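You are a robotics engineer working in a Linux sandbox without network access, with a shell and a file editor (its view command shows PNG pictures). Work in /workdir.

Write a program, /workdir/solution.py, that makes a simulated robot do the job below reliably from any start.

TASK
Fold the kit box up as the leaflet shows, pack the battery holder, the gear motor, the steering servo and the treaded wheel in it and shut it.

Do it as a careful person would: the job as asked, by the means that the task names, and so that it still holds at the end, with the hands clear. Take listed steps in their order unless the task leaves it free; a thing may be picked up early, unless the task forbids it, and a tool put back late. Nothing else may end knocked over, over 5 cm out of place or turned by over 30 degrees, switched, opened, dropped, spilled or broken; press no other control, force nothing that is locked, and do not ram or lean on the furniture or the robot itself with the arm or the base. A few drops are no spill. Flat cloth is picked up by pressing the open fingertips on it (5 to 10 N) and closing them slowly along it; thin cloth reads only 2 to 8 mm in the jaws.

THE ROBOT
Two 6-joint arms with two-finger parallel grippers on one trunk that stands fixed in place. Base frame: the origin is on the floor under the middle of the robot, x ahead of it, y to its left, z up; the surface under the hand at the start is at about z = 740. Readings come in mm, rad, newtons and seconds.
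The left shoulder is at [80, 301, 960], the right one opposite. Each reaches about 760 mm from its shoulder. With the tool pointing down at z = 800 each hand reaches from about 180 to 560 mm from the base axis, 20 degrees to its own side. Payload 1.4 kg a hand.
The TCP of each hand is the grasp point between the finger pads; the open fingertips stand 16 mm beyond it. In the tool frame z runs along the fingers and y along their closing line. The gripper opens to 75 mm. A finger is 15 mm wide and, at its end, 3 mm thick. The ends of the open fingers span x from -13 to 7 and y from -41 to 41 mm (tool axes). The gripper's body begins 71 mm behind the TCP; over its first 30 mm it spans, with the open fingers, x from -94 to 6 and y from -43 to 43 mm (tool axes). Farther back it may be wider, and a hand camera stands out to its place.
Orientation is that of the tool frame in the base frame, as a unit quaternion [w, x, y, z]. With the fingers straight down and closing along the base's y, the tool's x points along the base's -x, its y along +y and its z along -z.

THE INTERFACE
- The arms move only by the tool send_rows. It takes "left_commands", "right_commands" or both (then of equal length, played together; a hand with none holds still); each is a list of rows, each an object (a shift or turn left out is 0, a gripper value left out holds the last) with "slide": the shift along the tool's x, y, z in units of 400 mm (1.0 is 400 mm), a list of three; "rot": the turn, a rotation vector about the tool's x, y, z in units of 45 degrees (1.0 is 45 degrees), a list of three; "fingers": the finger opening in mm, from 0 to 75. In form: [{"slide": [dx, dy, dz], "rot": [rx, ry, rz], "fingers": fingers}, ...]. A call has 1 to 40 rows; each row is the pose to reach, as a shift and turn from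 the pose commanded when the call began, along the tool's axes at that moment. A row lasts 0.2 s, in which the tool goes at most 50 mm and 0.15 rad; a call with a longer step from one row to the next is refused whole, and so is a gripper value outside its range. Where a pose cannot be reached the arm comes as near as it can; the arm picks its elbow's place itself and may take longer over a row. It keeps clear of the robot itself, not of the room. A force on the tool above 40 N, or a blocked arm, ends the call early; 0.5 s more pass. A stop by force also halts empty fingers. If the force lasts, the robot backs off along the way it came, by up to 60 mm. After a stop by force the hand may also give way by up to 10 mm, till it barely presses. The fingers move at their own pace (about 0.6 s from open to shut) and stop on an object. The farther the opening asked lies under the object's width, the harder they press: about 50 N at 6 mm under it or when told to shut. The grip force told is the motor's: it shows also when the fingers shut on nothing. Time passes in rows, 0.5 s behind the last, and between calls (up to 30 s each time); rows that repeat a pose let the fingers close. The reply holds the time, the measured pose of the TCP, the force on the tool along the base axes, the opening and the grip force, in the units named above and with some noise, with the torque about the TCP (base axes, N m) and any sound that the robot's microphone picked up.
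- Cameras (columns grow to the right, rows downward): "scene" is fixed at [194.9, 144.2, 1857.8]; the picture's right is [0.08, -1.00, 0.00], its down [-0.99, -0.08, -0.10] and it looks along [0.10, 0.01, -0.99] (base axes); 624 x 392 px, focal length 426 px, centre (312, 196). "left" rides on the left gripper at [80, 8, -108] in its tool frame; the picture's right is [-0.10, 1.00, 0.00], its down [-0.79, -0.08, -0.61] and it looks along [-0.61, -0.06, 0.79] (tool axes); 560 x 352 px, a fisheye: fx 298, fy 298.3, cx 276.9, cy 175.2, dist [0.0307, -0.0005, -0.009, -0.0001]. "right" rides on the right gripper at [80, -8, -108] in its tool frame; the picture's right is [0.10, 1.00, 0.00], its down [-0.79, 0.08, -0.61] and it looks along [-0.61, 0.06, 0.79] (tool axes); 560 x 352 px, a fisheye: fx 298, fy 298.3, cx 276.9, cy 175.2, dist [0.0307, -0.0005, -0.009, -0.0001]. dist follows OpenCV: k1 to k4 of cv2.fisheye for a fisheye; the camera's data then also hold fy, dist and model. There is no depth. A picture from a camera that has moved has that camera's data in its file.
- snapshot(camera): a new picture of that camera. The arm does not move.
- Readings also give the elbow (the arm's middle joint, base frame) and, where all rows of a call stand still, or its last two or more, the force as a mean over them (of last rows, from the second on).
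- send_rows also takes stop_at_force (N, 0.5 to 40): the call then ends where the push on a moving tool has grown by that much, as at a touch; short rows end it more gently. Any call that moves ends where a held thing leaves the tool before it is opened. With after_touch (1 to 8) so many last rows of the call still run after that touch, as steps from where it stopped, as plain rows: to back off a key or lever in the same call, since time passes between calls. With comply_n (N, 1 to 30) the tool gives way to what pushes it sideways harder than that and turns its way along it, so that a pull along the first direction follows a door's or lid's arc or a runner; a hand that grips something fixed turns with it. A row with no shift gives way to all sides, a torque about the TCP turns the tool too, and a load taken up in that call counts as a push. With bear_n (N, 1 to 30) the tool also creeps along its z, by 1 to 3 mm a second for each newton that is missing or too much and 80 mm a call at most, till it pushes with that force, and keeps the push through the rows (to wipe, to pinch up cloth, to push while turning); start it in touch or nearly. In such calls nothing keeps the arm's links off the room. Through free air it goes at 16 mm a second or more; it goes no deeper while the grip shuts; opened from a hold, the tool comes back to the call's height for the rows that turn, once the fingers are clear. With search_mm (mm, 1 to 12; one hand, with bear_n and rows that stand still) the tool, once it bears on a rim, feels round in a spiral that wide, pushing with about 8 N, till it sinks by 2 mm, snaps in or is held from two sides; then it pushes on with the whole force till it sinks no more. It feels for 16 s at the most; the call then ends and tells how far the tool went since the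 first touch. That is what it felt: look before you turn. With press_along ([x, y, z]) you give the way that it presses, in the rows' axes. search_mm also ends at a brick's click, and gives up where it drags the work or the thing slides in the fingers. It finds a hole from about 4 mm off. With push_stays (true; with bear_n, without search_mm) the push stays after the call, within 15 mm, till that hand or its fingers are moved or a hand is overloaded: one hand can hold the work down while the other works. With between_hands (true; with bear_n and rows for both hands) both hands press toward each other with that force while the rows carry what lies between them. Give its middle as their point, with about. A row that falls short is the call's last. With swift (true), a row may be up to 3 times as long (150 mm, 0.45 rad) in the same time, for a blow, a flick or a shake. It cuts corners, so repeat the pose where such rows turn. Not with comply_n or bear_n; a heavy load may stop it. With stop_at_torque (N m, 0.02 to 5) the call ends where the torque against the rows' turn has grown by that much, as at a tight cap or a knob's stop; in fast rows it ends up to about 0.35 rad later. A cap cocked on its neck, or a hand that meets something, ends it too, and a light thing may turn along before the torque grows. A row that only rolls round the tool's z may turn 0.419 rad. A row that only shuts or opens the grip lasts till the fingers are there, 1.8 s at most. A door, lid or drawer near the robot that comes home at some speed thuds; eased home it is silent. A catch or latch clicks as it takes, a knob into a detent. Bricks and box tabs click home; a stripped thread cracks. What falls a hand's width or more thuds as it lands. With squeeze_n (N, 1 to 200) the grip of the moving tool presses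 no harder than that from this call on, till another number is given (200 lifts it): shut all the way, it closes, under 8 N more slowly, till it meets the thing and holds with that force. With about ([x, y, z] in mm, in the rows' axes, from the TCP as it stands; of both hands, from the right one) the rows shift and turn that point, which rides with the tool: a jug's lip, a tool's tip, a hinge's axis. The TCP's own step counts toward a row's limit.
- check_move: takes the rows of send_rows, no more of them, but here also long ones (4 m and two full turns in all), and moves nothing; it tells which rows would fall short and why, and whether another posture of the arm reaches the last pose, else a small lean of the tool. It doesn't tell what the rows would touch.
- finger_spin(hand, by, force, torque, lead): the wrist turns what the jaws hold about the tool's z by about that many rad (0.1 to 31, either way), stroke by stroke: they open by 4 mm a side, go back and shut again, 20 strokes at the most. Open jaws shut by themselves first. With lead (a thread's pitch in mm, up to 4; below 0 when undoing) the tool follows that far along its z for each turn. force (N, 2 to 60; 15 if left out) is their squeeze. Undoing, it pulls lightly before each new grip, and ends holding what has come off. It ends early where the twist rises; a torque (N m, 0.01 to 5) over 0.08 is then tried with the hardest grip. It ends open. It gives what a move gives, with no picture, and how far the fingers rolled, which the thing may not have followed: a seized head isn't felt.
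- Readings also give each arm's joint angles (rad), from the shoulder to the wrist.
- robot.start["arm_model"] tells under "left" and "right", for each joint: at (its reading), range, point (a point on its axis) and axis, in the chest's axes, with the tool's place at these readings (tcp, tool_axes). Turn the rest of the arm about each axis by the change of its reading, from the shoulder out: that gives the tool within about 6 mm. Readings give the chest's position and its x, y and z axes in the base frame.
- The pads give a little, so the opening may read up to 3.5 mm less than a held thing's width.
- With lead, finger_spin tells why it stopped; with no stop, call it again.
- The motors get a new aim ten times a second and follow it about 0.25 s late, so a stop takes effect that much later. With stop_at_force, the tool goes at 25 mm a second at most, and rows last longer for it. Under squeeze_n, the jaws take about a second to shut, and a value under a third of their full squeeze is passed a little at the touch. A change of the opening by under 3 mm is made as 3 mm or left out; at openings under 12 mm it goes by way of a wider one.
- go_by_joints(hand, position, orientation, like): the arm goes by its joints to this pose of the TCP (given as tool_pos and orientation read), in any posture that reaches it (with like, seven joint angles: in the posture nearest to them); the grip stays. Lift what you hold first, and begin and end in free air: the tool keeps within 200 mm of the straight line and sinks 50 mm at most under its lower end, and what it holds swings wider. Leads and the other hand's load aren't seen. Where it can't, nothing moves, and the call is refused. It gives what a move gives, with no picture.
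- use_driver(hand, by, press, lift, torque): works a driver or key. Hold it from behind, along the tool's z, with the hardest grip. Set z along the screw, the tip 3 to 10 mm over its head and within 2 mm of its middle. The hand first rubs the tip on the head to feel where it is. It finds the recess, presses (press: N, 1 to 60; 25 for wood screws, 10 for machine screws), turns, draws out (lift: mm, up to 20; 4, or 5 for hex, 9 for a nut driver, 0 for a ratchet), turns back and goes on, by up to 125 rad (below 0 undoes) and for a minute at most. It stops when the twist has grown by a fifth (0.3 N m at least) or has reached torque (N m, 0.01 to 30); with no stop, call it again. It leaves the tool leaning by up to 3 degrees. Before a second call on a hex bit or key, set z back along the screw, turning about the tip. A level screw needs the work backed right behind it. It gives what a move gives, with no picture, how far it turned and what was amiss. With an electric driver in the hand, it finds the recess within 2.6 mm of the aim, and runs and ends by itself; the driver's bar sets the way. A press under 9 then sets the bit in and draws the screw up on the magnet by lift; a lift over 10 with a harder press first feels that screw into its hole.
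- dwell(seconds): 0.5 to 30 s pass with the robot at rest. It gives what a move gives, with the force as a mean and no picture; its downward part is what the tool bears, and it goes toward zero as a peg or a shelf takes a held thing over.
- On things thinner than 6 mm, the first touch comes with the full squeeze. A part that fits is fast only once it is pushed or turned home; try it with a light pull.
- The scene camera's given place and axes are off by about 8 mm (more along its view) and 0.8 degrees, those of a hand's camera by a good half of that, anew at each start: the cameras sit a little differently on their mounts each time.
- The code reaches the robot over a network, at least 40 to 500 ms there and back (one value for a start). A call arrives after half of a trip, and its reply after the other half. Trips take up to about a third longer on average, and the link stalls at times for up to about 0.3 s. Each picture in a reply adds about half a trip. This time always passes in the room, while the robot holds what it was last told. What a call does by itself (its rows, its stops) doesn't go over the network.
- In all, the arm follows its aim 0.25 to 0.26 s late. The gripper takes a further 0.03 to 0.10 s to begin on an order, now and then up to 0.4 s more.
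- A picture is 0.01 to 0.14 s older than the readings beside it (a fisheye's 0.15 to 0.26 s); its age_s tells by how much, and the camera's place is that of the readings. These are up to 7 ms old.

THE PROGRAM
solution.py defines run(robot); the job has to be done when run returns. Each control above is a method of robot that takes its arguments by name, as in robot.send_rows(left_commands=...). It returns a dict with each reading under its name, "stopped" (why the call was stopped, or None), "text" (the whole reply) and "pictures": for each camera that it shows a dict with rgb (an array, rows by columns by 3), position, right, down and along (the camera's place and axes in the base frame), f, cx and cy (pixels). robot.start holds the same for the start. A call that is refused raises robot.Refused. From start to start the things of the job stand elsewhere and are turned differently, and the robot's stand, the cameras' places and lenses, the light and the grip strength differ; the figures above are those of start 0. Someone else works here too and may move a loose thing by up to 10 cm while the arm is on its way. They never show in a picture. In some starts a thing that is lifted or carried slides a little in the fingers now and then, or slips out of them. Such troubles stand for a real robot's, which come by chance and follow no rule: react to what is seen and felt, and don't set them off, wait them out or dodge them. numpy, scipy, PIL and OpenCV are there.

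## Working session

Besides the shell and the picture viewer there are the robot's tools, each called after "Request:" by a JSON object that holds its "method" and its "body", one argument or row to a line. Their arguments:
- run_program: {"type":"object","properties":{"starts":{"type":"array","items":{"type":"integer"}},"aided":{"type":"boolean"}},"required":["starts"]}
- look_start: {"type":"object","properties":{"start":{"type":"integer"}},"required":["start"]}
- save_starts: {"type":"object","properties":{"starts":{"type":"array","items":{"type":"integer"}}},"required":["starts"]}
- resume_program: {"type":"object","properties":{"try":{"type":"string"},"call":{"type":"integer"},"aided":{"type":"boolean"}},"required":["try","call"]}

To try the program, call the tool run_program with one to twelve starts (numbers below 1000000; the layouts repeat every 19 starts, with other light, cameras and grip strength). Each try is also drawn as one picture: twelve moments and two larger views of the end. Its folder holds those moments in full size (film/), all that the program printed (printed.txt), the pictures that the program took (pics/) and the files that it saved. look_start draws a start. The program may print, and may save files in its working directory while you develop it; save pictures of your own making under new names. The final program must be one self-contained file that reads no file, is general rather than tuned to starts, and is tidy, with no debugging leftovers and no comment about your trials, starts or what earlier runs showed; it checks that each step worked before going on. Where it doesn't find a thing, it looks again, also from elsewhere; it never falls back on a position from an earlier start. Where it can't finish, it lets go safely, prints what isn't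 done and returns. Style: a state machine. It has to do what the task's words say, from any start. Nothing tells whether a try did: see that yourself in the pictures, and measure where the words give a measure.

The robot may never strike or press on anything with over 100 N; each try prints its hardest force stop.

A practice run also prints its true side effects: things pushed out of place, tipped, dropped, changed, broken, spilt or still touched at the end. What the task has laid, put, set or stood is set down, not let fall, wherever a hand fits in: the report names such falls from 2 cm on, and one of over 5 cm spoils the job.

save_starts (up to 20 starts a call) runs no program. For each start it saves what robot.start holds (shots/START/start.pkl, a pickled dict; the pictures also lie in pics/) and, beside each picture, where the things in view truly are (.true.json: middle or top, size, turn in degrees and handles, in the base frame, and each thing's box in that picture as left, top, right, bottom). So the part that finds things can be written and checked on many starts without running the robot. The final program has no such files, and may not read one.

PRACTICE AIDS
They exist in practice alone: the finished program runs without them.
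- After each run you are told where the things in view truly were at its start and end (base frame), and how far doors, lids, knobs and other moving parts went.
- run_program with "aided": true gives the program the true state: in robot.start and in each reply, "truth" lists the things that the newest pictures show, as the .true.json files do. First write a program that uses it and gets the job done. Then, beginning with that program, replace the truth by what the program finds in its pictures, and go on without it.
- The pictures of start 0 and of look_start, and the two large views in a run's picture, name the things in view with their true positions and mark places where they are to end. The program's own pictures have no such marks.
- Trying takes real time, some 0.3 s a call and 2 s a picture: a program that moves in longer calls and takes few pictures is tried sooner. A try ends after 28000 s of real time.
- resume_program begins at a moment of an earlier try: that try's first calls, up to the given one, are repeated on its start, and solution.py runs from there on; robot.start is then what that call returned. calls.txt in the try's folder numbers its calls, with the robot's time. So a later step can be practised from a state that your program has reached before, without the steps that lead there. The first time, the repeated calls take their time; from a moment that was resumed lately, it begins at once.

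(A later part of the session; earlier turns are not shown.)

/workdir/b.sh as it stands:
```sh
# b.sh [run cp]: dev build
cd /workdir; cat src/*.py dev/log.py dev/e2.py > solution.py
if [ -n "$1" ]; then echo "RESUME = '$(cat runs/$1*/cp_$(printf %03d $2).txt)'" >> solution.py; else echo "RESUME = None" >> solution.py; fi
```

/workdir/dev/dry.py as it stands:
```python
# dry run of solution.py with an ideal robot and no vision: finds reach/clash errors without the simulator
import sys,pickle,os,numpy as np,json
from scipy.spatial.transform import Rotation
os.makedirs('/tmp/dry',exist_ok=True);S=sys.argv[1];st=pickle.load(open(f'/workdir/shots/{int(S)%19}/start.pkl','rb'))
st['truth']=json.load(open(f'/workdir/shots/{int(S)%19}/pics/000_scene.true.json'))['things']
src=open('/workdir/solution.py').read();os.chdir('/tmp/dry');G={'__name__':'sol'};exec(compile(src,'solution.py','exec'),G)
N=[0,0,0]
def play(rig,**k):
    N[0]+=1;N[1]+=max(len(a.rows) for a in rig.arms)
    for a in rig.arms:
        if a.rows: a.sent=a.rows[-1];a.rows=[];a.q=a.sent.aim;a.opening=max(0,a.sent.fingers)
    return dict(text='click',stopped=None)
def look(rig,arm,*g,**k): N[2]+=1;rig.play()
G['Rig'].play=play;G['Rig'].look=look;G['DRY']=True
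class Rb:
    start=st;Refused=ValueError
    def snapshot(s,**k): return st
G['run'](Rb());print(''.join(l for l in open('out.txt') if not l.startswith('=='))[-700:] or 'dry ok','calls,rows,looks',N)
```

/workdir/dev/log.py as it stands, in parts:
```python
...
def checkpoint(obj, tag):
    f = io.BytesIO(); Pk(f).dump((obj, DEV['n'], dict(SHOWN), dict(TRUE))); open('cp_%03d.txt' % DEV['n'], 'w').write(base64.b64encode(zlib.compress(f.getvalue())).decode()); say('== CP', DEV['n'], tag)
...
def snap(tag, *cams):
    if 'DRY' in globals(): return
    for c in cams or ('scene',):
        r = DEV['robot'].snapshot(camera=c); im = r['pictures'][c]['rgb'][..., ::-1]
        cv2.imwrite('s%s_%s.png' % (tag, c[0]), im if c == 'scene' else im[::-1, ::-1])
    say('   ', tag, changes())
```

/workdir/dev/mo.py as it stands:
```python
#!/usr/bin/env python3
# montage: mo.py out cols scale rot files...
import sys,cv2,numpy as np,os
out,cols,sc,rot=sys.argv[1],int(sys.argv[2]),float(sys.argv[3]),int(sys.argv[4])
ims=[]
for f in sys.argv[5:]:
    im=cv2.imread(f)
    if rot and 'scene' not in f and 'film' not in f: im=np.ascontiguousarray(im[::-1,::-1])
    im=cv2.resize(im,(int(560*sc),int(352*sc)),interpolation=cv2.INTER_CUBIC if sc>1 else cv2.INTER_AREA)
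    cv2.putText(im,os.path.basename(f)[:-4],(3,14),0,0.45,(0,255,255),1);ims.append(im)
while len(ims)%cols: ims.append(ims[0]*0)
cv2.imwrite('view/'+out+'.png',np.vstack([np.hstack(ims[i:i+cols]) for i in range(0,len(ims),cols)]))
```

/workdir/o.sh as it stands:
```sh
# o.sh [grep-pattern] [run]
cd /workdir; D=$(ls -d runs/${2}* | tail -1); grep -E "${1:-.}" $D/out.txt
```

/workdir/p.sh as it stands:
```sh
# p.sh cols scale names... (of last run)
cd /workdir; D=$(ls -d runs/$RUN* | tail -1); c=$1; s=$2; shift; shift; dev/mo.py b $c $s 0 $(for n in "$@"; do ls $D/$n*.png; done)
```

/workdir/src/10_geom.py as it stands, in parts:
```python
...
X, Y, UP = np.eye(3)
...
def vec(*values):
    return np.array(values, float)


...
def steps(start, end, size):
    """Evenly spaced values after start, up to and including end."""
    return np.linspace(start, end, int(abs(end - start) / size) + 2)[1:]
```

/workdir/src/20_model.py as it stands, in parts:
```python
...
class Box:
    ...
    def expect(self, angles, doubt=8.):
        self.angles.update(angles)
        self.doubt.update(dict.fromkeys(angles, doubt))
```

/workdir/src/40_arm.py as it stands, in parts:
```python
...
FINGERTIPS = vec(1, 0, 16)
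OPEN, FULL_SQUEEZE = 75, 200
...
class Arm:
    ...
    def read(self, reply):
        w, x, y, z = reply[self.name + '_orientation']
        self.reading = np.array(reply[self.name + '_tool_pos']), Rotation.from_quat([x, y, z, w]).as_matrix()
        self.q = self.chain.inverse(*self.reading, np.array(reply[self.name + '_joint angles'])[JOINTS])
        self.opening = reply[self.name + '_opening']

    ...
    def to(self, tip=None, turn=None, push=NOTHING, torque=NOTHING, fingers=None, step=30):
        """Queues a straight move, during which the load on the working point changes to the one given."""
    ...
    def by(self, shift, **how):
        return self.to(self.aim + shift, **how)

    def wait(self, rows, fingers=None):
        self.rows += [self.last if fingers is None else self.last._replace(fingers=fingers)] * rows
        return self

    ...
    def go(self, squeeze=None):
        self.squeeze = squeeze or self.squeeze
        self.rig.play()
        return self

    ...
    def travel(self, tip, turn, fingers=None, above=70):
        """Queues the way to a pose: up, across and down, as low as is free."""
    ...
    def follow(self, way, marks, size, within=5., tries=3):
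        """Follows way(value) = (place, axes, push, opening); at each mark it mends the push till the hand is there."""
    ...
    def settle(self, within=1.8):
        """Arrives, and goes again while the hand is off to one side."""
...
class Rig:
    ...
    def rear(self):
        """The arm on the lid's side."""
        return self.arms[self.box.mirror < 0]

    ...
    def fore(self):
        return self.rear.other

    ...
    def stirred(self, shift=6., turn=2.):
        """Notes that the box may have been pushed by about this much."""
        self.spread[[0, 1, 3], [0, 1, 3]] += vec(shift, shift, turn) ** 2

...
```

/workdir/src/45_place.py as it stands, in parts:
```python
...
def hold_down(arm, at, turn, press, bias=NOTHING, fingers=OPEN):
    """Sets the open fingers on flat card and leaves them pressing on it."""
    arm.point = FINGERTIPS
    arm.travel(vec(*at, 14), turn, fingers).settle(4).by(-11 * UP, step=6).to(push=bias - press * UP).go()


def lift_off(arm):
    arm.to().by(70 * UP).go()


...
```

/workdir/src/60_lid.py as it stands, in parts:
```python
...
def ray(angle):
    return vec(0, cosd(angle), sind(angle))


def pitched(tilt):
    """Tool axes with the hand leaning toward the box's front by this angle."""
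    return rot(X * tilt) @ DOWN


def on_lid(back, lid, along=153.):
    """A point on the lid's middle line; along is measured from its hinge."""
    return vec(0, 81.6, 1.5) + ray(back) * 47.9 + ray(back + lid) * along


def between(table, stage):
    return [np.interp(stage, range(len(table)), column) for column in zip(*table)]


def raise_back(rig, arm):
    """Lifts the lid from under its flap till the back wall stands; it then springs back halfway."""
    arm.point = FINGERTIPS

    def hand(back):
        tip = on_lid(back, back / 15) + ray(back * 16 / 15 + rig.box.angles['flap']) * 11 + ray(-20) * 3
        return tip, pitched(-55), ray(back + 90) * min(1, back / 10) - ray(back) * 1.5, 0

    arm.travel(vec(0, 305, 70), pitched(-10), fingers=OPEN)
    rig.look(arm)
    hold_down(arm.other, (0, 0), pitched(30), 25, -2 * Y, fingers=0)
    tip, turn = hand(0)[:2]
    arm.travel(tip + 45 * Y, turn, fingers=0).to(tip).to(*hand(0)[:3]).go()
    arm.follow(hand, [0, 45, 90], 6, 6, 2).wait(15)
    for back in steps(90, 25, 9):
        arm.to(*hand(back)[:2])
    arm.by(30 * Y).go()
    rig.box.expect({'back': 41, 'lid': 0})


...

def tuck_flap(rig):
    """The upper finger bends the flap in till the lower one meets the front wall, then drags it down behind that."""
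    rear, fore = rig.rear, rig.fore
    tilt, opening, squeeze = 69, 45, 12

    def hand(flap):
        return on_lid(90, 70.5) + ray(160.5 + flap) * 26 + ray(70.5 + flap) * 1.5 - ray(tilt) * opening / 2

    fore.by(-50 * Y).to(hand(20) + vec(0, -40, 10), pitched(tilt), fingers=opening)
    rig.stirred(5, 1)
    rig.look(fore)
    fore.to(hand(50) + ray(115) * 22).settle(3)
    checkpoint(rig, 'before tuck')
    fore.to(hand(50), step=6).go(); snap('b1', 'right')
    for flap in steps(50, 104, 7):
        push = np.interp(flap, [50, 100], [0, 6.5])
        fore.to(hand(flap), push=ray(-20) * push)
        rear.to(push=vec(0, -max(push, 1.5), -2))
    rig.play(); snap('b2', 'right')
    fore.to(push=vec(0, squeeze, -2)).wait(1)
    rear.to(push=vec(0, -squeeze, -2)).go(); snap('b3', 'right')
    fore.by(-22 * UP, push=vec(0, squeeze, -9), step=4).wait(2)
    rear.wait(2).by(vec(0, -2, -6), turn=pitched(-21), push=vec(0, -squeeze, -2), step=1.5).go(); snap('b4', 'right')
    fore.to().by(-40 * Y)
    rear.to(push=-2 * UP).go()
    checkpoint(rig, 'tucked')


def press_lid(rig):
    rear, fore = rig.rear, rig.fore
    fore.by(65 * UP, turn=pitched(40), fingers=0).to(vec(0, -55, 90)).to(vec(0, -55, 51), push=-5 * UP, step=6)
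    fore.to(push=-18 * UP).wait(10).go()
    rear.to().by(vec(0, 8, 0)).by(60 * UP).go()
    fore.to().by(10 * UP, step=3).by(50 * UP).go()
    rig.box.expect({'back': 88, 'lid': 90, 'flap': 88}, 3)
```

Request:
{"method": "resume_program", "body": {
  "try": "073_start3",
  "call": 261,
  "aided": true
}}

```text
start 3: the program ran to its end; ended at 643 s after 3 calls; force stops 0; side effects: kit box is still touched; kit box flap is still touched; picture: runs/074_start3/film.png
truly, at the start (base frame, mm): kit box middle [357.0, -132.0, 741.0], turned -9.0 degrees; battery holder middle [438.0, -417.0, 749.0], turned 53.0 degrees; kit box inside top [357.0, -130.0, 743.0], turned -9.0 degrees; gear motor middle [441.0, 262.0, 749.0], turned -70.0 degrees; steering servo middle [284.0, 199.0, 749.0], turned -140.0 degrees; treaded wheel middle [612.0, -343.0, 749.0], turned 178.0 degrees; kit box left lid wing middle [291.0, 91.0, 741.0], turned to 0.0 degrees (shut 90.0, open 0.0); kit box left back ear middle [265.0, -11.0, 741.0], turned to 0.0 degrees (shut 90.0, open 0.0); kit box lid middle [390.0, 72.0, 741.0], turned to 0.0 degrees (shut 90.0, open 0.0); kit box back wall middle [374.0, -27.0, 741.0], turned to -0.0 degrees (shut 90.0, open 0.0); kit box lid flap middle [405.0, 167.0, 741.0], turned to 0.0 degrees (shut 90.0, open 0.0); kit box left side middle [248.0, -114.0, 741.0], turned to 0.0 degrees (shut 90.0, open 0.0); kit box right lid wing middle [489.0, 59.0, 741.0], turned to 0.0 degrees (shut 90.0, open 0.0); kit box right back ear middle [483.0, -45.0, 741.0], turned to 0.0 degrees (shut 90.0, open 0.0); kit box right side middle [466.0, -149.0, 741.0], turned to 0.0 degrees (shut 90.0, open 0.0); kit box left front ear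 middle [231.0, -220.0, 741.0], turned to -0.0 degrees (shut 90.0, open 0.0)
truly, at the end (base frame, mm): kit box middle [411.0, -88.0, 741.0], turned 4.0 degrees; battery holder middle [438.0, -417.0, 749.0], turned 53.0 degrees; kit box inside top [411.0, -86.0, 743.0], turned 4.0 degrees; gear motor middle [441.0, 271.0, 749.0], turned -69.0 degrees; steering servo middle [284.0, 199.0, 749.0], turned -140.0 degrees; treaded wheel middle [612.0, -343.0, 749.0], turned 178.0 degrees; kit box lid flap middle [390.0, 205.0, 760.0], turned to 55.1 degrees (shut 90.0, open 0.0); kit box inner wall middle [416.0, -163.0, 767.0], turned to 99.1 degrees (shut 90.0, open 0.0); kit box front wall middle [417.0, -170.0, 766.0], turned to 89.5 degrees (shut 90.0, open 0.0); kit box wall top middle [417.0, -166.0, 790.0], turned to 79.9 degrees (shut 90.0, open 0.0); kit box left side middle [324.0, -94.0, 766.0], turned to 88.6 degrees (shut 90.0, open 0.0); kit box left front ear middle [359.0, -170.0, 766.0], turned to 89.8 degrees (shut 90.0, open 0.0); kit box right side middle [498.0, -82.0, 766.0], turned to 88.9 degrees (shut 90.0, open 0.0); kit box lid middle [396.0, 118.0, 743.0], turned to 0.2 degrees (shut 90.0, open 0.0); kit box left back ear middle [345.0, -16.0, 766.0], turned to 94.5 degrees (shut 90.0, open 0.0); kit box right back ear middle [465.0, -7.0, 766.0], turned to 93.0 degrees (shut 90.0, open 0.0)
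truly, parts that move: kit box left lid wing turns from 90 (shut) to 0 (open) degrees: 0 at the start, 0 to 172 on the way, 102.2 at the end; kit box left back ear turns from 90 (shut) to 0 (open) degrees: 0 at the start, 0 to 94.5 on the way, 94.5 at the end; kit box lid turns from 90 (shut) to 0 (open) degrees: 0 at the start, 0 to 0.2 on the way, 0.2 at the end; kit box back wall turns from 90 (shut) to 0 (open) degrees: -0 at the start, -0.1 to 0.4 on the way, 0.4 at the end; kit box lid flap turns from 90 (shut) to 0 (open) degrees: 0 at the start, 0 to 110.1 on the way, 55.1 at the end; kit box left side turns from 90 (shut) to 0 (open) degrees: 0 at the start, 0 to 88.6 on the way, 88.6 at the end; kit box right lid wing turns from 90 (shut) to 0 (open) degrees: 0 at the start, 0 to 172 on the way, 102 at the end; kit box right back ear turns from 90 (shut) to 0 (open) degrees: 0 at the start, 0 to 93 on the way, 93 at the end
```

```bash
cd /workdir && rm view/b.png; sh p.sh 3 0.9 sa_l sa_r sa_s 2>&1 | tail -1
```

```text
(no output)
```

View /workdir/view/b.png

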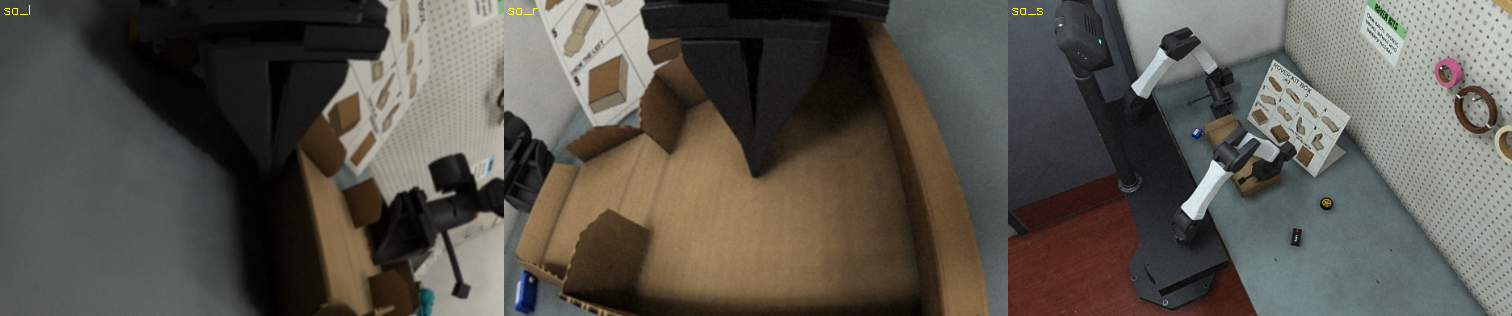

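```bash
cd /workdir && python3 - <<'E'
s=open('src/60_lid.py').read()
a=s.index("def raise_back"); b=s.index("def tuck_flap")
s=s[:a]+'''# The angles of the back wall, the lid and the flap, and the pull along the lid.
LID_LIFT = [(0, 0, 75, 0), (12, 14, 64, 2), (42, 14, 24, 6), (68, 2, 10, 3), (14, 0, 76, 0)]


def lift_lid(rig, arm):
    """Pulls the lid up by its flap, so that the back wall's crease gives and the lid stays off the table."""
    arm.point = FINGERTIPS

    def hand(stage):
        back, lid, flap, pull = between(LID_LIFT, stage)
        return on_lid(back, lid) + ray(back + lid + flap) * 13, pitched(back + lid + flap - 90), ray(back + lid + 15) * pull, 0

    tip, turn = hand(0)[:2]
    arm.travel(tip + vec(0, 20, 45), turn, fingers=50)
    rig.look(arm)
    hold_down(arm.other, (0, 0), pitched(30), 25, -2 * Y, fingers=0)
    arm.to(tip + 10 * Y).to(tip, fingers=12, step=4).wait(2, fingers=0).go()
    arm.follow(hand, range(len(LID_LIFT)), .15, 8, 2)
    arm.wait(2, fingers=40).by(45 * UP).go()
    rig.box.expect({'back': 16, 'lid': -2})


# The angles of the back wall and the lid, the leading fingertip's place along the lid, the tilt, push and opening.
UNDER_LID = [(0, 5, 135, -52, 0, 0), (15, 45, 128, -48, 1, 0), (35, 40, 105, -48, 1, 0)]
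BACK_UP = UNDER_LID + [(45, 35, 50, -50, 2, 0), (60, 28, 10, -50, 3, 0), (91, 28, 4, -45, 5, 0)]
LID_OVER = UNDER_LID + [(84, 18, 90, -40, 2, 0), (86, 45, 75, -32, 2.5, 40), (87, 70, 66, -30, 2.5, OPEN)]


def push_lid(arm, path):
    """Gets under the lid's end and pushes the lid from behind."""
    arm.point = FINGERTIPS

    def hand(stage):
        back, lid, along, tilt, push, opening = between(path, stage)
        finger = on_lid(back, lid, along) + ray(back + lid - 90) * 2
        return finger + ray(tilt) * (opening / 2 + 2), pitched(tilt), ray(back + lid + 75) * push, opening

    tip, turn = hand(0)[:2]
    arm.travel(tip + 75 * Y, turn, fingers=0, above=120).to(tip).go()
    arm.follow(hand, [0, 3, 5], .15, 3)


def raise_back(rig, arm):
    """Pushes the back wall up against the ears; it then springs back halfway."""
    push_lid(arm, BACK_UP)
    arm.wait(15).to(vec(0, 130, 45), pitched(-52)).to(vec(0, 290, 45)).go()
    rig.box.expect({'back': 41, 'lid': 0})


def lower_lid(rig):
    """One hand stops the box from sliding, the other pushes the lid over till the flap hangs above the front wall."""
    rig.fore.point = FINGERTIPS
    rig.fore.travel(vec(0, -100, 33), pitched(60), fingers=0).to(vec(0, -83, 33), step=8)
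    push_lid(rig.rear, LID_OVER)
    rig.box.expect({'back': 90, 'lid': 65}, 4)


'''+s[b:]
open('src/60_lid.py','w').write(s)
E
cat > dev/e2.py <<'E'
def main(robot, rig):
    L, R = rig.arms; box = rig.box
    lift_lid(rig, L); raise_back(rig, L)
    lift_off(R)
    checkpoint(rig, 'back up')
    lower_lid(rig); tuck_flap(rig); snap('c', 'right'); press_lid(rig)
    R.wait(40).go(); snap('d', 'scene', 'right')
E
sh b.sh 073 256; python3 dev/dry.py 3
```

```text
dry ok calls,rows,looks [28, 320, 2]
```

Request:
{"method": "resume_program", "body": {
  "try": "073_start3",
  "call": 256,
  "aided": true
}}

```text
start 3: the program ran to its end; ended at 720 s after 44 calls; force stops 0; side effects: kit box flap is still touched; picture: runs/075_start3/film.png
truly, at the start (base frame, mm): kit box middle [357.0, -132.0, 741.0], turned -9.0 degrees; battery holder middle [438.0, -417.0, 749.0], turned 53.0 degrees; kit box inside top [357.0, -130.0, 743.0], turned -9.0 degrees; gear motor middle [441.0, 262.0, 749.0], turned -70.0 degrees; steering servo middle [284.0, 199.0, 749.0], turned -140.0 degrees; treaded wheel middle [612.0, -343.0, 749.0], turned 178.0 degrees; kit box left lid wing middle [291.0, 91.0, 741.0], turned to 0.0 degrees (shut 90.0, open 0.0); kit box left back ear middle [265.0, -11.0, 741.0], turned to 0.0 degrees (shut 90.0, open 0.0); kit box lid middle [390.0, 72.0, 741.0], turned to 0.0 degrees (shut 90.0, open 0.0); kit box back wall middle [374.0, -27.0, 741.0], turned to -0.0 degrees (shut 90.0, open 0.0); kit box lid flap middle [405.0, 167.0, 741.0], turned to 0.0 degrees (shut 90.0, open 0.0); kit box left side middle [248.0, -114.0, 741.0], turned to 0.0 degrees (shut 90.0, open 0.0); kit box right lid wing middle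 [489.0, 59.0, 741.0], turned to 0.0 degrees (shut 90.0, open 0.0); kit box right back ear middle [483.0, -45.0, 741.0], turned to 0.0 degrees (shut 90.0, open 0.0); kit box right side middle [466.0, -149.0, 741.0], turned to 0.0 degrees (shut 90.0, open 0.0); kit box left front ear middle [231.0, -220.0, 741.0], turned to -0.0 degrees (shut 90.0, open 0.0)
truly, at the end (base frame, mm): kit box middle [406.0, -76.0, 742.0], turned 5.0 degrees; battery holder middle [438.0, -417.0, 749.0], turned 53.0 degrees; kit box inside top [406.0, -74.0, 743.0], turned 5.0 degrees; gear motor middle [441.0, 271.0, 749.0], turned -69.0 degrees; steering servo middle [284.0, 199.0, 749.0], turned -140.0 degrees; treaded wheel middle [612.0, -343.0, 749.0], turned 178.0 degrees; kit box lid flap middle [412.0, -147.0, 852.0], turned to 34.3 degrees (shut 90.0, open 0.0); kit box lid middle [405.0, -59.0, 822.0], turned to 69.9 degrees (shut 90.0, open 0.0); kit box wall top middle [412.0, -154.0, 790.0], turned to 79.9 degrees (shut 90.0, open 0.0); kit box inner wall middle [412.0, -151.0, 767.0], turned to 99.1 degrees (shut 90.0, open 0.0); kit box back wall middle [399.0, 8.0, 766.0], turned to 84.5 degrees (shut 90.0, open 0.0); kit box front wall middle [413.0, -158.0, 766.0], turned to 89.5 degrees (shut 90.0, open 0.0); kit box right lid wing middle [484.0, -63.0, 807.0], turned to 101.9 degrees (shut 90.0, open 0.0); kit box left lid wing middle [328.0, -76.0, 807.0], turned to 101.9 degrees (shut 90.0, open 0.0); kit box right front ear middle [470.0, -150.0, 766.0], turned to 89.6 degrees (shut 90.0, open 0.0); kit box right back ear middle [460.0, 7.0, 766.0], turned to 90.0 degrees (shut 90.0, open 0.0)
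truly, parts that move: kit box left lid wing turns from 90 (shut) to 0 (open) degrees: 0 at the start, 0 to 172 on the way, 101.9 at the end; kit box left back ear turns from 90 (shut) to 0 (open) degrees: 0 at the start, 0 to 96.6 on the way, 93.2 at the end; kit box lid turns from 90 (shut) to 0 (open) degrees: 0 at the start, -0.5 to 90.3 on the way, 69.9 at the end; kit box back wall turns from 90 (shut) to 0 (open) degrees: -0 at the start, -0.1 to 90.7 on the way, 84.5 at the end; kit box lid flap turns from 90 (shut) to 0 (open) degrees: 0 at the start, 0 to 110.1 on the way, 34.3 at the end; kit box left side turns from 90 (shut) to 0 (open) degrees: 0 at the start, 0 to 88.7 on the way, 88.7 at the end; kit box right lid wing turns from 90 (shut) to 0 (open) degrees: 0 at the start, 0 to 172 on the way, 101.9 at the end; kit box right back ear turns from 90 (shut) to 0 (open) degrees: 0 at the start, 0 to 96.5 on the way, 90 at the end
```

```bash
cd /workdir && sh o.sh | grep -v '^#2[567]' | cut -c1-170; rm view/b.png; sh p.sh 3 0.8 sb1_r sb2_r sb3_r sb4_r sc_r sd_r 2>&1 | tail -1
```

```text
L258 l lift_lid 187/0.99/3819 d0,2,1 r0,0,-0 boxerr-1,-7,0 be- 88~3(94) be+ 88~3(93) w- 108~11(102)
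*261 l lift_lid 0,286,14 e1,-1,1 r0,0,-0 F1,-2,-2 o2/55 flap=75
*262 l follow 0,266,92 e1,2,-1 r0,0,-0 F-2,0,3 o2/55 flap=66 lid=10
*263 l follow 0,205,173 e2,-1,4 r-1,0,0 F1,0,5 o2/55 flap=24
*264 l follow 0,154,202 e2,0,1 r0,0,0 F2,-3,3 o2/55 back=62 flap=9
*265 l follow 0,277,63 e1,0,1 r0,0,-0 F-1,-1,-1 o2/55 flap=77 lid=-0
*266 l lift_lid 0,277,108 e0,1,-0 r0,0,-0 F1,0,0 o40 flap=43
*268 l follow 0,127,83 e2,-2,5 r-1,0,-0 F0,-3,-1 o0/42 lid=7
*269 l follow 0,127,83 e1,-1,2 r-1,0,-0 F-1,-1,-0 o0/42 back=59
*270 l follow 0,82,52 e-3,-1,-3 r0,1,-0 F2,-4,-1 o0/41 back=91 lid=1
*273 l raise_back 0,290,45 e0,1,1 r0,0,0 F3,1,-2 o0/42 back=41
== CP 274 back up
*276 l follow 0,71,136 e1,-7,5 r-1,-1,-1 F3,-3,-0 o0/42 back=89 box=411,-88,751,4,6 lid=5
*278 l follow 0,71,136 e-1,0,-1 r1,1,0 F3,-1,-0 o0/41 back=87
*279 l follow 0,58,57 e-2,10,-4 r2,1,0 F3,-4,-3 o75 back=91 box=410,-94,741,5,0 lid=62
*280 l follow 0,58,57 e-2,8,-4 r2,1,0 F2,-3,-2 o75 lid=64
*281 l follow 0,58,57 e0,3,-4 r1,0,-0 F0,-2,-1 o75 lid=66
*282 r tuck_flap 0,-137,91 e3,-1,1 r0,0,-0 F2,-1,-0 o45 box=411,-99,741,4,0 lid=63
L283 r tuck_flap 100/0.80/14417 d-2,7,1 r0,0,0 boxerr1,-3,-0 be- 88~3(95) be+ 88~3(94) flap 54~2(42) w- 108~11(102)
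#284 r tuck_flap 0,-103,88 e1,-2,-0 r0,1,-0 F-2,1,0 o45 
== CP 284 before tuck
*285 r tuck_flap 0,-94,68 e1,-3,2 r0,0,-0 F1,-1,-1 o45 flap=66
    b1 
*287 l tuck_flap -2,64,56 e0,-9,0 r-2,-1,-1 F0,-3,-1 o75 box=408,-86,741,4,0 flap=95 lid=68
#287 r tuck_flap 0,-75,54 e-3,6,-2 r1,0,0 F-3,5,1 o45 
    b2 
*289 l tuck_flap -2,64,56 e0,-13,2 r-2,-1,-1 F1,-9,1 o75/1 box=408,-89,742,4,0 flap=105
#289 r tuck_flap 0,-75,54 e-4,9,-2 r1,0,1 F-3,8,1 o45 
    b3 
*291 l tuck_flap -2,62,50 e0,-21,16 r-5,0,-1 F2,-12,-3 o75 be+=96 be-=96 box=408,-93,748,4,5 flap=54
#291 r tuck_flap 0,-75,32 e-4,6,-6 r-1,0,2 F1,8,-8 o46/4 
    b4 
*293 l tuck_flap -2,62,50 e1,-6,6 r-1,0,0 F-1,0,-2 o75 be+=94 box=409,-96,741,4,0 flap=50 lid=72
#293 r tuck_flap 0,-115,32 e1,1,1 r0,0,-0 F3,-2,-1 o45 
== CP 293 tucked
    c 
*295 r press_lid 0,-55,51 e-2,-3,2 r0,0,-0 F0,2,-21 o0/42 back=88 be-=93 box=407,-79,741,5,0 flap=13 lid=90
#296 l press_lid -2,70,110 e-1,-1,-3 r0,0,0 F-2,2,1 o75 
*297 r press_lid 0,-55,111 e-1,3,4 r2,0,-0 F-1,1,2 o0/42 back=85 be+=91 box=406,-76,741,5,0 flap=34 lid=70
#298 r main 0,-55,111 e-1,3,4 r2,0,-0 F-1,0,1 o0/42 
    d 
```

View /workdir/view/b.png

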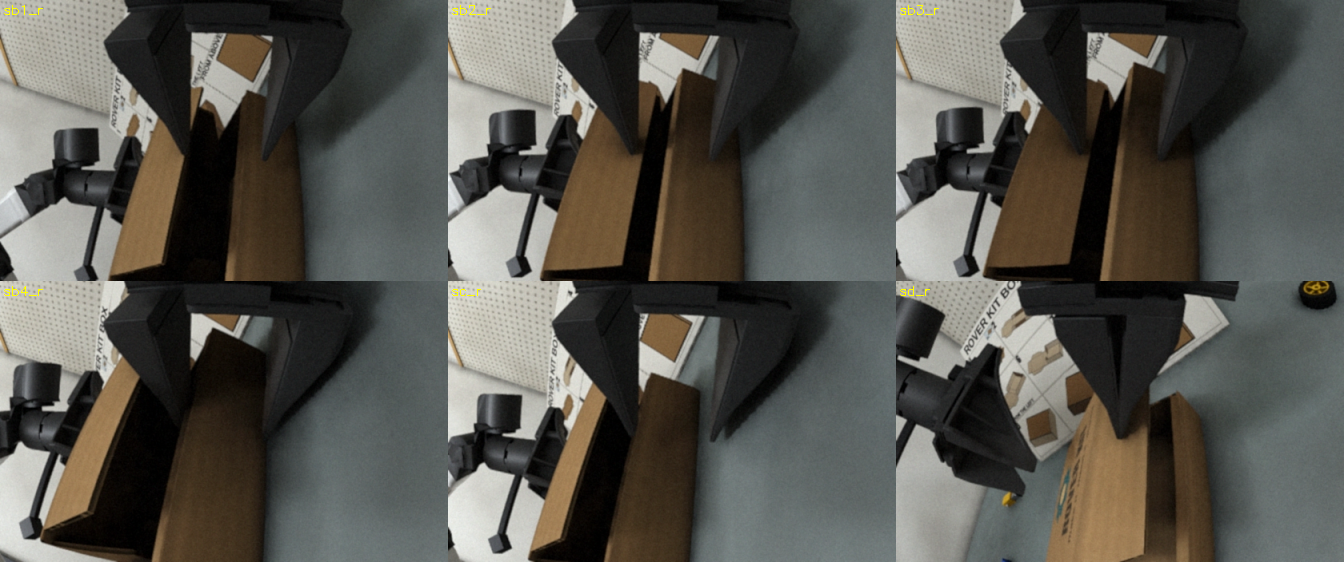

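```bash
cd /workdir && python3 - <<'E'
s=open('src/60_lid.py').read()
a=s.index("    fore.to(hand(50), step=6).go(); snap"); b=s.index("    checkpoint(rig, 'tucked')")
s=s[:a]+'''    fore.to(hand(50), step=6).go()
    for flap in steps(50, 104, 7):
        push = np.interp(flap, [50, 100], [0, 7])
        fore.to(hand(flap), push=ray(-15) * push)
        rear.to(push=vec(0, -max(push - 1, 1.5), -2 - push / 3))
    rig.play(); snap('b2', 'right')
    fore.to(push=vec(0, squeeze, -2)).wait(1)
    rear.to(push=vec(0, 2 - squeeze, -7)).go(); snap('b3', 'right')
    for tilt in steps(-30, -15, 2.6):
        fore.by(-2.7 * UP, push=vec(0, squeeze, -4))
        rear.by(vec(0, -.6, -1.5), turn=pitched(tilt), push=vec(0, 2 - squeeze, -8))
        rig.play(); snap('b4%d' % -tilt, 'right')
    fore.to().by(-40 * Y)
    rear.to(push=-8 * UP).go()
'''+s[b:]
s=s.replace("69, 45, 12","69, 45, 11")
s=s.replace("""    fore.by(-50 * Y).to(hand(20) + vec(0, -40, 10), pitched(tilt), fingers=opening)
    rig.stirred(5, 1)
    rig.look(fore)
    fore.to(hand(50) + ray(115) * 22).settle(3)
    checkpoint(rig, 'before tuck')
""","""    if not RESUMED_AT == 'tuck':
        fore.by(-50 * Y).to(hand(20) + vec(0, -40, 10), pitched(tilt), fingers=opening)
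        rig.stirred(5, 1)
        rig.look(fore)
        fore.to(hand(50) + ray(115) * 22).settle(3)
        checkpoint(rig, 'before tuck')
""")
open('src/60_lid.py','w').write(s)
E
cat > dev/e2.py <<'E'
RESUMED_AT = 'tuck'
def main(robot, rig):
    L, R = rig.arms; box = rig.box
    tuck_flap(rig); snap('c', 'right'); press_lid(rig)
    R.wait(40).go(); snap('d', 'scene', 'right')
E
sh b.sh 075 284; python3 dev/dry.py 3
```

```text
dry ok calls,rows,looks [14, 108, 0]
```

Request:
{"method": "resume_program", "body": {
  "try": "075_start3",
  "call": 284,
  "aided": true
}}

```text
start 3: the program ran to its end; ended at 723 s after 25 calls; force stops 0; side effects: kit box flap is still touched; picture: runs/076_start3/film.png
truly, at the start (base frame, mm): kit box middle [357.0, -132.0, 741.0], turned -9.0 degrees; battery holder middle [438.0, -417.0, 749.0], turned 53.0 degrees; kit box inside top [357.0, -130.0, 743.0], turned -9.0 degrees; gear motor middle [441.0, 262.0, 749.0], turned -70.0 degrees; steering servo middle [284.0, 199.0, 749.0], turned -140.0 degrees; treaded wheel middle [612.0, -343.0, 749.0], turned 178.0 degrees; kit box left lid wing middle [291.0, 91.0, 741.0], turned to 0.0 degrees (shut 90.0, open 0.0); kit box left back ear middle [265.0, -11.0, 741.0], turned to 0.0 degrees (shut 90.0, open 0.0); kit box lid middle [390.0, 72.0, 741.0], turned to 0.0 degrees (shut 90.0, open 0.0); kit box back wall middle [374.0, -27.0, 741.0], turned to -0.0 degrees (shut 90.0, open 0.0); kit box lid flap middle [405.0, 167.0, 741.0], turned to 0.0 degrees (shut 90.0, open 0.0); kit box left side middle [248.0, -114.0, 741.0], turned to 0.0 degrees (shut 90.0, open 0.0); kit box right lid wing middle [489.0, 59.0, 741.0], turned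 to 0.0 degrees (shut 90.0, open 0.0); kit box right back ear middle [483.0, -45.0, 741.0], turned to 0.0 degrees (shut 90.0, open 0.0); kit box right side middle [466.0, -149.0, 741.0], turned to 0.0 degrees (shut 90.0, open 0.0); kit box left front ear middle [231.0, -220.0, 741.0], turned to -0.0 degrees (shut 90.0, open 0.0)
truly, at the end (base frame, mm): kit box middle [402.0, -72.0, 742.0], turned 6.0 degrees; battery holder middle [438.0, -417.0, 749.0], turned 53.0 degrees; gear motor middle [441.0, 271.0, 749.0], turned -69.0 degrees; steering servo middle [284.0, 199.0, 749.0], turned -140.0 degrees; treaded wheel middle [612.0, -343.0, 749.0], turned 178.0 degrees; kit box lid flap middle [409.0, -143.0, 853.0], turned to 35.0 degrees (shut 90.0, open 0.0); kit box lid middle [401.0, -55.0, 823.0], turned to 69.8 degrees (shut 90.0, open 0.0); kit box wall top middle [410.0, -150.0, 790.0], turned to 80.0 degrees (shut 90.0, open 0.0); kit box right lid wing middle [480.0, -58.0, 808.0], turned to 101.9 degrees (shut 90.0, open 0.0); kit box inner wall middle [410.0, -146.0, 767.0], turned to 99.1 degrees (shut 90.0, open 0.0); kit box front wall middle [411.0, -153.0, 766.0], turned to 89.5 degrees (shut 90.0, open 0.0); kit box back wall middle [394.0, 12.0, 766.0], turned to 84.5 degrees (shut 90.0, open 0.0); kit box left lid wing middle [324.0, -73.0, 808.0], turned to 101.9 degrees (shut 90.0, open 0.0); kit box left back ear middle [335.0, 0.0, 766.0], turned to 90.1 degrees (shut 90.0, open 0.0); kit box right side middle [489.0, -63.0, 766.0], turned to 88.9 degrees (shut 90.0, open 0.0); kit box left side middle [316.0, -81.0, 766.0], turned to 88.8 degrees (shut 90.0, open 0.0)
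truly, parts that move: kit box left lid wing turns from 90 (shut) to 0 (open) degrees: 0 at the start, 0 to 102.2 on the way, 101.9 at the end; kit box left back ear turns from 90 (shut) to 0 (open) degrees: 0 at the start, 0 to 94.7 on the way, 90.1 at the end; kit box lid turns from 90 (shut) to 0 (open) degrees: 0 at the start, -0.5 to 87.8 on the way, 69.8 at the end; kit box back wall turns from 90 (shut) to 0 (open) degrees: -0 at the start, -0 to 90.7 on the way, 84.5 at the end; kit box lid flap turns from 90 (shut) to 0 (open) degrees: 0 at the start, 0 to 79.6 on the way, 35 at the end; kit box left side turns from 90 (shut) to 0 (open) degrees: 0 at the start, 0 to 88.8 on the way, 88.8 at the end; kit box right lid wing turns from 90 (shut) to 0 (open) degrees: 0 at the start, 0 to 102 on the way, 101.9 at the end; kit box right back ear turns from 90 (shut) to 0 (open) degrees: 0 at the start, 0 to 94.3 on the way, 90.1 at the end
```

```bash
cd /workdir && sh o.sh '^[^ ]' | cut -c1-170; rm view/b.png; sh p.sh 3 0.7 sb3_r sb425_r sb420_r sb415_r sc_r sd_r 2>&1 | tail -1
```

```text
*285 r tuck_flap 0,-94,68 e1,-3,1 r0,0,-0 F1,0,-2 o45/1 flap=66
*286 l tuck_flap -2,64,56 e-2,-5,-5 r-1,-1,-1 F1,-4,-3 o75 back=89 box=408,-84,741,5,0 flap=79 lid=77
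#286 r tuck_flap 0,-75,54 e-2,8,1 r1,1,0 F-1,5,0 o45 
*288 l tuck_flap -2,64,56 e-2,-5,-6 r0,-1,-1 F0,-7,-4 o75 back=87
#288 r tuck_flap 0,-75,54 e-3,10,3 r2,1,0 F-1,6,0 o45 
*290 l tuck_flap -2,63,55 e-2,-5,-5 r-1,0,-0 F2,-8,-6 o75 be-=91 lid=79
#290 r tuck_flap 0,-75,51 e-3,10,3 r2,0,0 F1,6,-5 o45 
*292 l tuck_flap -2,63,53 e-2,-5,-2 r-1,0,-1 F3,-10,-7 o75 be+=89 be-=89
#292 r tuck_flap 0,-75,48 e-3,11,5 r2,2,0 F1,9,-5 o45 
#294 l tuck_flap -2,62,52 e-2,-4,0 r-2,1,-1 F3,-12,-7 o75 
#294 r tuck_flap 0,-75,46 e-3,10,8 r2,2,0 F2,8,-5 o45/1 
#296 l tuck_flap -2,61,50 e-2,-4,3 r-2,1,-1 F2,-11,-8 o75 
#296 r tuck_flap 0,-75,43 e-3,10,10 r2,2,0 F4,8,-6 o45/1 
#298 l tuck_flap -2,61,49 e-2,-3,6 r-2,1,-0 F3,-14,-10 o74 
#298 r tuck_flap 0,-75,40 e-3,11,12 r3,2,-0 F4,9,-8 o45/2 
#300 l tuck_flap -2,60,47 e-2,-2,9 r-2,1,-1 F2,-14,-10 o74 
#300 r tuck_flap 0,-75,38 e-3,11,15 r3,2,-0 F4,8,-7 o45/2 
*302 l tuck_flap -2,60,47 e-5,6,-3 r1,0,-1 F2,-1,-6 o75 back=89 box=404,-77,741,6,0 flap=31 lid=88
#302 r tuck_flap 0,-115,38 e1,-3,0 r0,0,-0 F3,-2,-2 o45 
== CP 302 tucked
*304 r press_lid 0,-55,51 e-1,-5,1 r-1,0,0 F2,2,-21 o0/42 be+=91 be-=91 flap=29
*305 l press_lid -2,68,107 e-1,-2,0 r0,0,-0 F-1,2,2 o75 flap=33
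*306 r press_lid 0,-55,111 e0,3,3 r1,0,-0 F0,0,1 o0/42 back=85 box=402,-72,741,6,0 flap=35 lid=70
#307 r main 0,-55,111 e0,3,3 r1,0,0 F0,1,1 o0/42 
```

View /workdir/view/b.png

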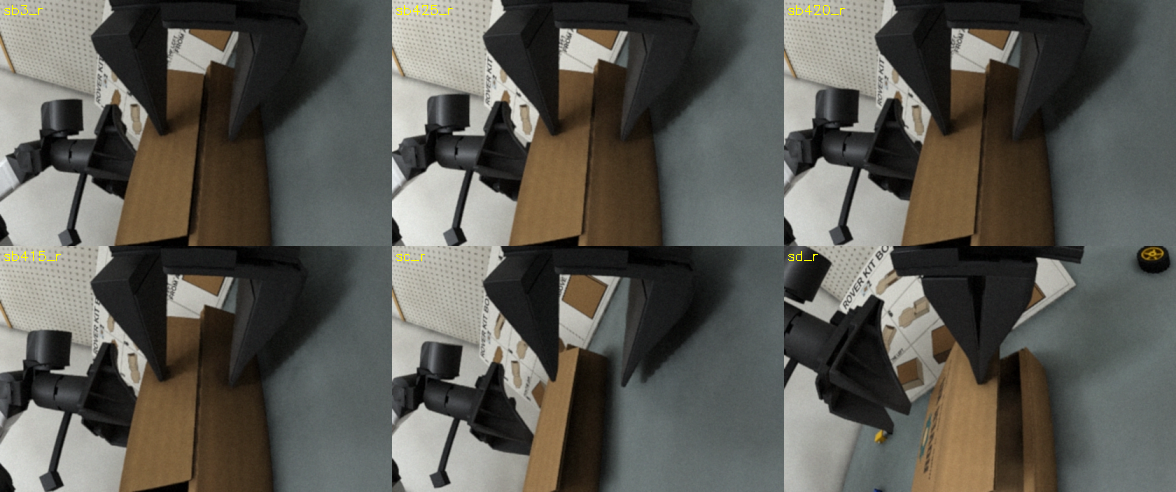

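```bash
cd /workdir && python3 - <<'E'
s=open('src/60_lid.py').read()
a=s.index("def tuck_flap")
s=s[:a]+'''def tuck_flap(rig):
    """One finger bends the flap in, and the other, on top of the lid, takes it down behind the front wall."""
    rear, fore, box = rig.rear, rig.fore, rig.box

    def hand(stage):
        slope, flap, push = between([(138, 50, 0), (157, 56, 0), (155, 85, 3.5), (155, 114, 5), (170, 104, 5)], stage)
        finger = on_lid(90, slope - 90) + ray(slope + flap) * 27 + ray(slope + flap - 90) * 1.5
        return finger + ray(48) * 15, pitched(48), ray(-12) * push - UP * min(2 * stage, 2), 30

    fore.by(-50 * Y).to(hand(0)[0] + vec(0, -40, 0), pitched(48), fingers=30)
    rig.stirred(5, 1)
    rig.look(fore)
    fore.to(*hand(0)[:2]).settle(3).follow(hand, [0, 1], .15, 4)
    snap('b0', 'right')
    stop = vec(0, 84, 43) + ray(-58) * 25
    rear.by(vec(0, 15, 12)).to(stop + vec(0, 25, 12), pitched(-58), fingers=48).to(stop + 7 * UP, step=8).settle(3)
    rear.by(-7 * UP).to(push=vec(0, -3, -16)).go()
    checkpoint(rig, 'backed'); snap('b1', 'right')
    fore.follow(hand, [1, 2], .2, 4)
    box.expect({'lid': 65, 'flap': 85})
    rig.stirred(5, 1)
    rig.look(fore)
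    fore.follow(hand, [2, 3], .2, 3, 4); snap('b2', 'right')
    fore.follow(hand, [3, 3.5, 4], .1, 3, 2); snap('b3', 'right')
    checkpoint(rig, 'tucked')


def press_lid(rig):
    """Rolls the hand over the finger that lies on the lid, and presses the lid home with that."""
    rear, fore = rig.rear, rig.fore
    finger = fore.aim + ray(48) * 15
    fore.to(finger - ray(20) * 15, pitched(20), push=-3 * UP).go(); snap('c', 'right')
    fore.to(finger - ray(20) * 33 - 5 * Y, push=-3 * UP, fingers=66, step=6)
    fore.to(vec(0, -52, 50) - ray(20) * 33, push=-6 * UP, step=5).to(push=-12 * UP).wait(25).go()
    rear.to().by(vec(0, 15, 10)).by(60 * UP).go()
    fore.to().by(10 * UP, step=3).by(70 * UP).go()
    rig.box.expect({'back': 88, 'lid': 90, 'flap': 88}, 3)


'''
open('src/60_lid.py','w').write(s)
E
cat > dev/e2.py <<'E'
def main(robot, rig):
    L, R = rig.arms; box = rig.box
    lower_lid(rig); checkpoint(rig, 'lowered'); tuck_flap(rig); press_lid(rig)
    R.wait(40).go(); snap('d', 'scene', 'right')
E
sh b.sh 075 274; python3 dev/dry.py 3
```

```text
dry ok calls,rows,looks [18, 201, 2]
```

Request:
{"method": "resume_program", "body": {
  "try": "075_start3",
  "call": 274,
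  "aided": true
}}

```text
start 3: the program ran to its end; ended at 737 s after 39 calls; force stops 0; side effects: kit box flap is still touched; picture: runs/077_start3/film.png
truly, at the start (base frame, mm): kit box middle [357.0, -132.0, 741.0], turned -9.0 degrees; battery holder middle [438.0, -417.0, 749.0], turned 53.0 degrees; kit box inside top [357.0, -130.0, 743.0], turned -9.0 degrees; gear motor middle [441.0, 262.0, 749.0], turned -70.0 degrees; steering servo middle [284.0, 199.0, 749.0], turned -140.0 degrees; treaded wheel middle [612.0, -343.0, 749.0], turned 178.0 degrees; kit box left lid wing middle [291.0, 91.0, 741.0], turned to 0.0 degrees (shut 90.0, open 0.0); kit box left back ear middle [265.0, -11.0, 741.0], turned to 0.0 degrees (shut 90.0, open 0.0); kit box lid middle [390.0, 72.0, 741.0], turned to 0.0 degrees (shut 90.0, open 0.0); kit box back wall middle [374.0, -27.0, 741.0], turned to -0.0 degrees (shut 90.0, open 0.0); kit box lid flap middle [405.0, 167.0, 741.0], turned to 0.0 degrees (shut 90.0, open 0.0); kit box left side middle [248.0, -114.0, 741.0], turned to 0.0 degrees (shut 90.0, open 0.0); kit box right lid wing middle [489.0, 59.0, 741.0], turned to 0.0 degrees (shut 90.0, open 0.0); kit box right back ear middle [483.0, -45.0, 741.0], turned to 0.0 degrees (shut 90.0, open 0.0); kit box right side middle [466.0, -149.0, 741.0], turned to 0.0 degrees (shut 90.0, open 0.0); kit box left front ear middle [231.0, -220.0, 741.0], turned to -0.0 degrees (shut 90.0, open 0.0)
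truly, at the end (base frame, mm): kit box middle [411.0, -96.0, 741.0], turned 4.0 degrees; battery holder middle [438.0, -417.0, 749.0], turned 53.0 degrees; kit box inside top [411.0, -94.0, 743.0], turned 4.0 degrees; gear motor middle [441.0, 271.0, 749.0], turned -69.0 degrees; steering servo middle [284.0, 199.0, 749.0], turned -140.0 degrees; treaded wheel middle [612.0, -343.0, 749.0], turned 178.0 degrees; kit box lid flap middle [415.0, -151.0, 886.0], turned to -6.0 degrees (shut 90.0, open 0.0); kit box wall top middle [417.0, -174.0, 790.0], turned to 79.9 degrees (shut 90.0, open 0.0); kit box back wall middle [405.0, -11.0, 765.0], turned to 82.7 degrees (shut 90.0, open 0.0); kit box lid middle [409.0, -72.0, 831.0], turned to 63.8 degrees (shut 90.0, open 0.0); kit box left back ear middle [345.0, -22.0, 766.0], turned to 89.0 degrees (shut 90.0, open 0.0); kit box inner wall middle [416.0, -170.0, 767.0], turned to 99.1 degrees (shut 90.0, open 0.0); kit box front wall middle [417.0, -177.0, 766.0], turned to 89.5 degrees (shut 90.0, open 0.0); kit box left front ear middle [359.0, -178.0, 766.0], turned to 89.6 degrees (shut 90.0, open 0.0); kit box right lid wing middle [488.0, -79.0, 818.0], turned to 101.8 degrees (shut 90.0, open 0.0); kit box left lid wing middle [332.0, -90.0, 818.0], turned to 101.8 degrees (shut 90.0, open 0.0)
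truly, parts that move: kit box left lid wing turns from 90 (shut) to 0 (open) degrees: 0 at the start, 0 to 102.2 on the way, 101.8 at the end; kit box left back ear turns from 90 (shut) to 0 (open) degrees: 0 at the start, 0 to 94.5 on the way, 89 at the end; kit box lid turns from 90 (shut) to 0 (open) degrees: 0 at the start, -0.5 to 92 on the way, 63.8 at the end; kit box back wall turns from 90 (shut) to 0 (open) degrees: -0 at the start, -0 to 90.7 on the way, 82.7 at the end; kit box lid flap turns from 90 (shut) to 0 (open) degrees: 0 at the start, -33.7 to 77.7 on the way, -6 at the end; kit box left side turns from 90 (shut) to 0 (open) degrees: 0 at the start, 0 to 88.7 on the way, 88.7 at the end; kit box right lid wing turns from 90 (shut) to 0 (open) degrees: 0 at the start, 0 to 102 on the way, 101.8 at the end; kit box right back ear turns from 90 (shut) to 0 (open) degrees: 0 at the start, 0 to 93.9 on the way, 89 at the end
```

```bash
cd /workdir && sh o.sh '^[^ ]' | tail -n +8 | cut -c1-170; rm view/b.png; sh p.sh 3 0.7 sb0_r sb1_r sb2_r sb3_r sc_r sd_r 2>&1 | tail -1
```

```text
*281 l follow 0,58,57 e-1,3,-3 r1,0,-0 F-1,-1,-3 o75 back=91
== CP 281 lowered
#282 r tuck_flap 0,-89,161 e1,-1,3 r0,0,0 F0,0,1 o30 
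L283 r tuck_flap 171/0.97/4440 d-1,2,1 r0,0,-0 boxerr-1,-3,0 be- 88~3(94) be+ 88~3(94) flap 55~2(42) w- 108~11(102)
#284 r tuck_flap 0,-49,161 e1,0,0 r0,0,-0 F-3,1,-1 o30 
*285 r follow 0,-73,107 e-1,-2,-5 r-1,0,0 F0,0,-2 o30 lid=72
#286 r follow 0,-73,107 e-2,-2,-6 r-1,0,0 F0,-1,-1 o30 
#287 r follow 0,-73,107 e-1,0,-4 r0,0,-0 F-1,0,-1 o30 
#289 l tuck_flap 0,97,29 e0,0,2 r0,0,-0 F2,-2,-1 o48 
#290 l tuck_flap 0,97,22 e-1,1,-5 r1,1,0 F1,-2,-16 o47 
== CP 290 backed
*292 r follow 0,-62,103 e-2,1,-8 r0,1,0 F-2,3,-1 o30 box=410,-87,741,4,0 flap=66
#293 r follow 0,-62,103 e-2,1,-7 r0,1,-0 F0,2,0 o30/1 
#294 r follow 0,-62,103 e-2,2,-3 r0,1,-0 F1,2,-1 o30 
L295 r tuck_flap 118/0.94/1571 d1,-6,-1 r0,0,-0 boxerr0,-4,-1 be- 88~3(94) be+ 88~3(94) flap 83~7(66) w- 108~11(102) lid 71~2(71)
*296 r follow 0,-49,98 e-1,-10,-8 r-2,1,-0 F0,9,-2 o30/2 flap=69 lid=78
*297 r follow 0,-49,98 e-1,-10,-7 r-2,0,-1 F0,11,-1 o30/3 back=89
*298 r follow 0,-49,98 e0,-8,-4 r-2,0,-1 F3,11,-2 o30/3 flap=72
*299 r follow 0,-49,98 e0,-6,0 r-1,0,-1 F0,14,-2 o31/3 back=87 box=411,-89,741,5,0 flap=78
*301 r follow 0,-55,80 e-1,-8,-7 r-3,0,0 F0,7,-4 o30/1 be+=91 be-=91 flap=46 lid=87
#302 r follow 0,-55,80 e-1,-8,-7 r-2,0,-0 F1,8,-3 o30/2 
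*303 r follow 0,-59,60 e-1,-5,11 r0,1,-1 F3,11,-8 o30/2 flap=41
*304 r follow 0,-59,60 e-1,-5,10 r0,1,-1 F3,13,-10 o30/1 flap=38
== CP 305 tucked
*306 r press_lid 0,-63,66 e1,-3,-5 r-1,0,-0 F1,0,1 o30 flap=35
*308 r press_lid 0,-83,39 e0,-2,-2 r0,0,0 F1,1,-13 o66/2 box=411,-94,741,5,0 flap=-31 lid=91
*309 l press_lid 1,107,92 e-1,1,1 r0,0,0 F-1,0,1 o48 flap=-34
*310 r press_lid 0,-83,119 e1,3,2 r1,0,-0 F0,1,1 o66 back=83 be+=89 be-=89 box=411,-96,741,4,0 flap=-6 lid=64
#311 r main 0,-83,119 e1,3,3 r1,0,-0 F0,-1,1 o66 
```

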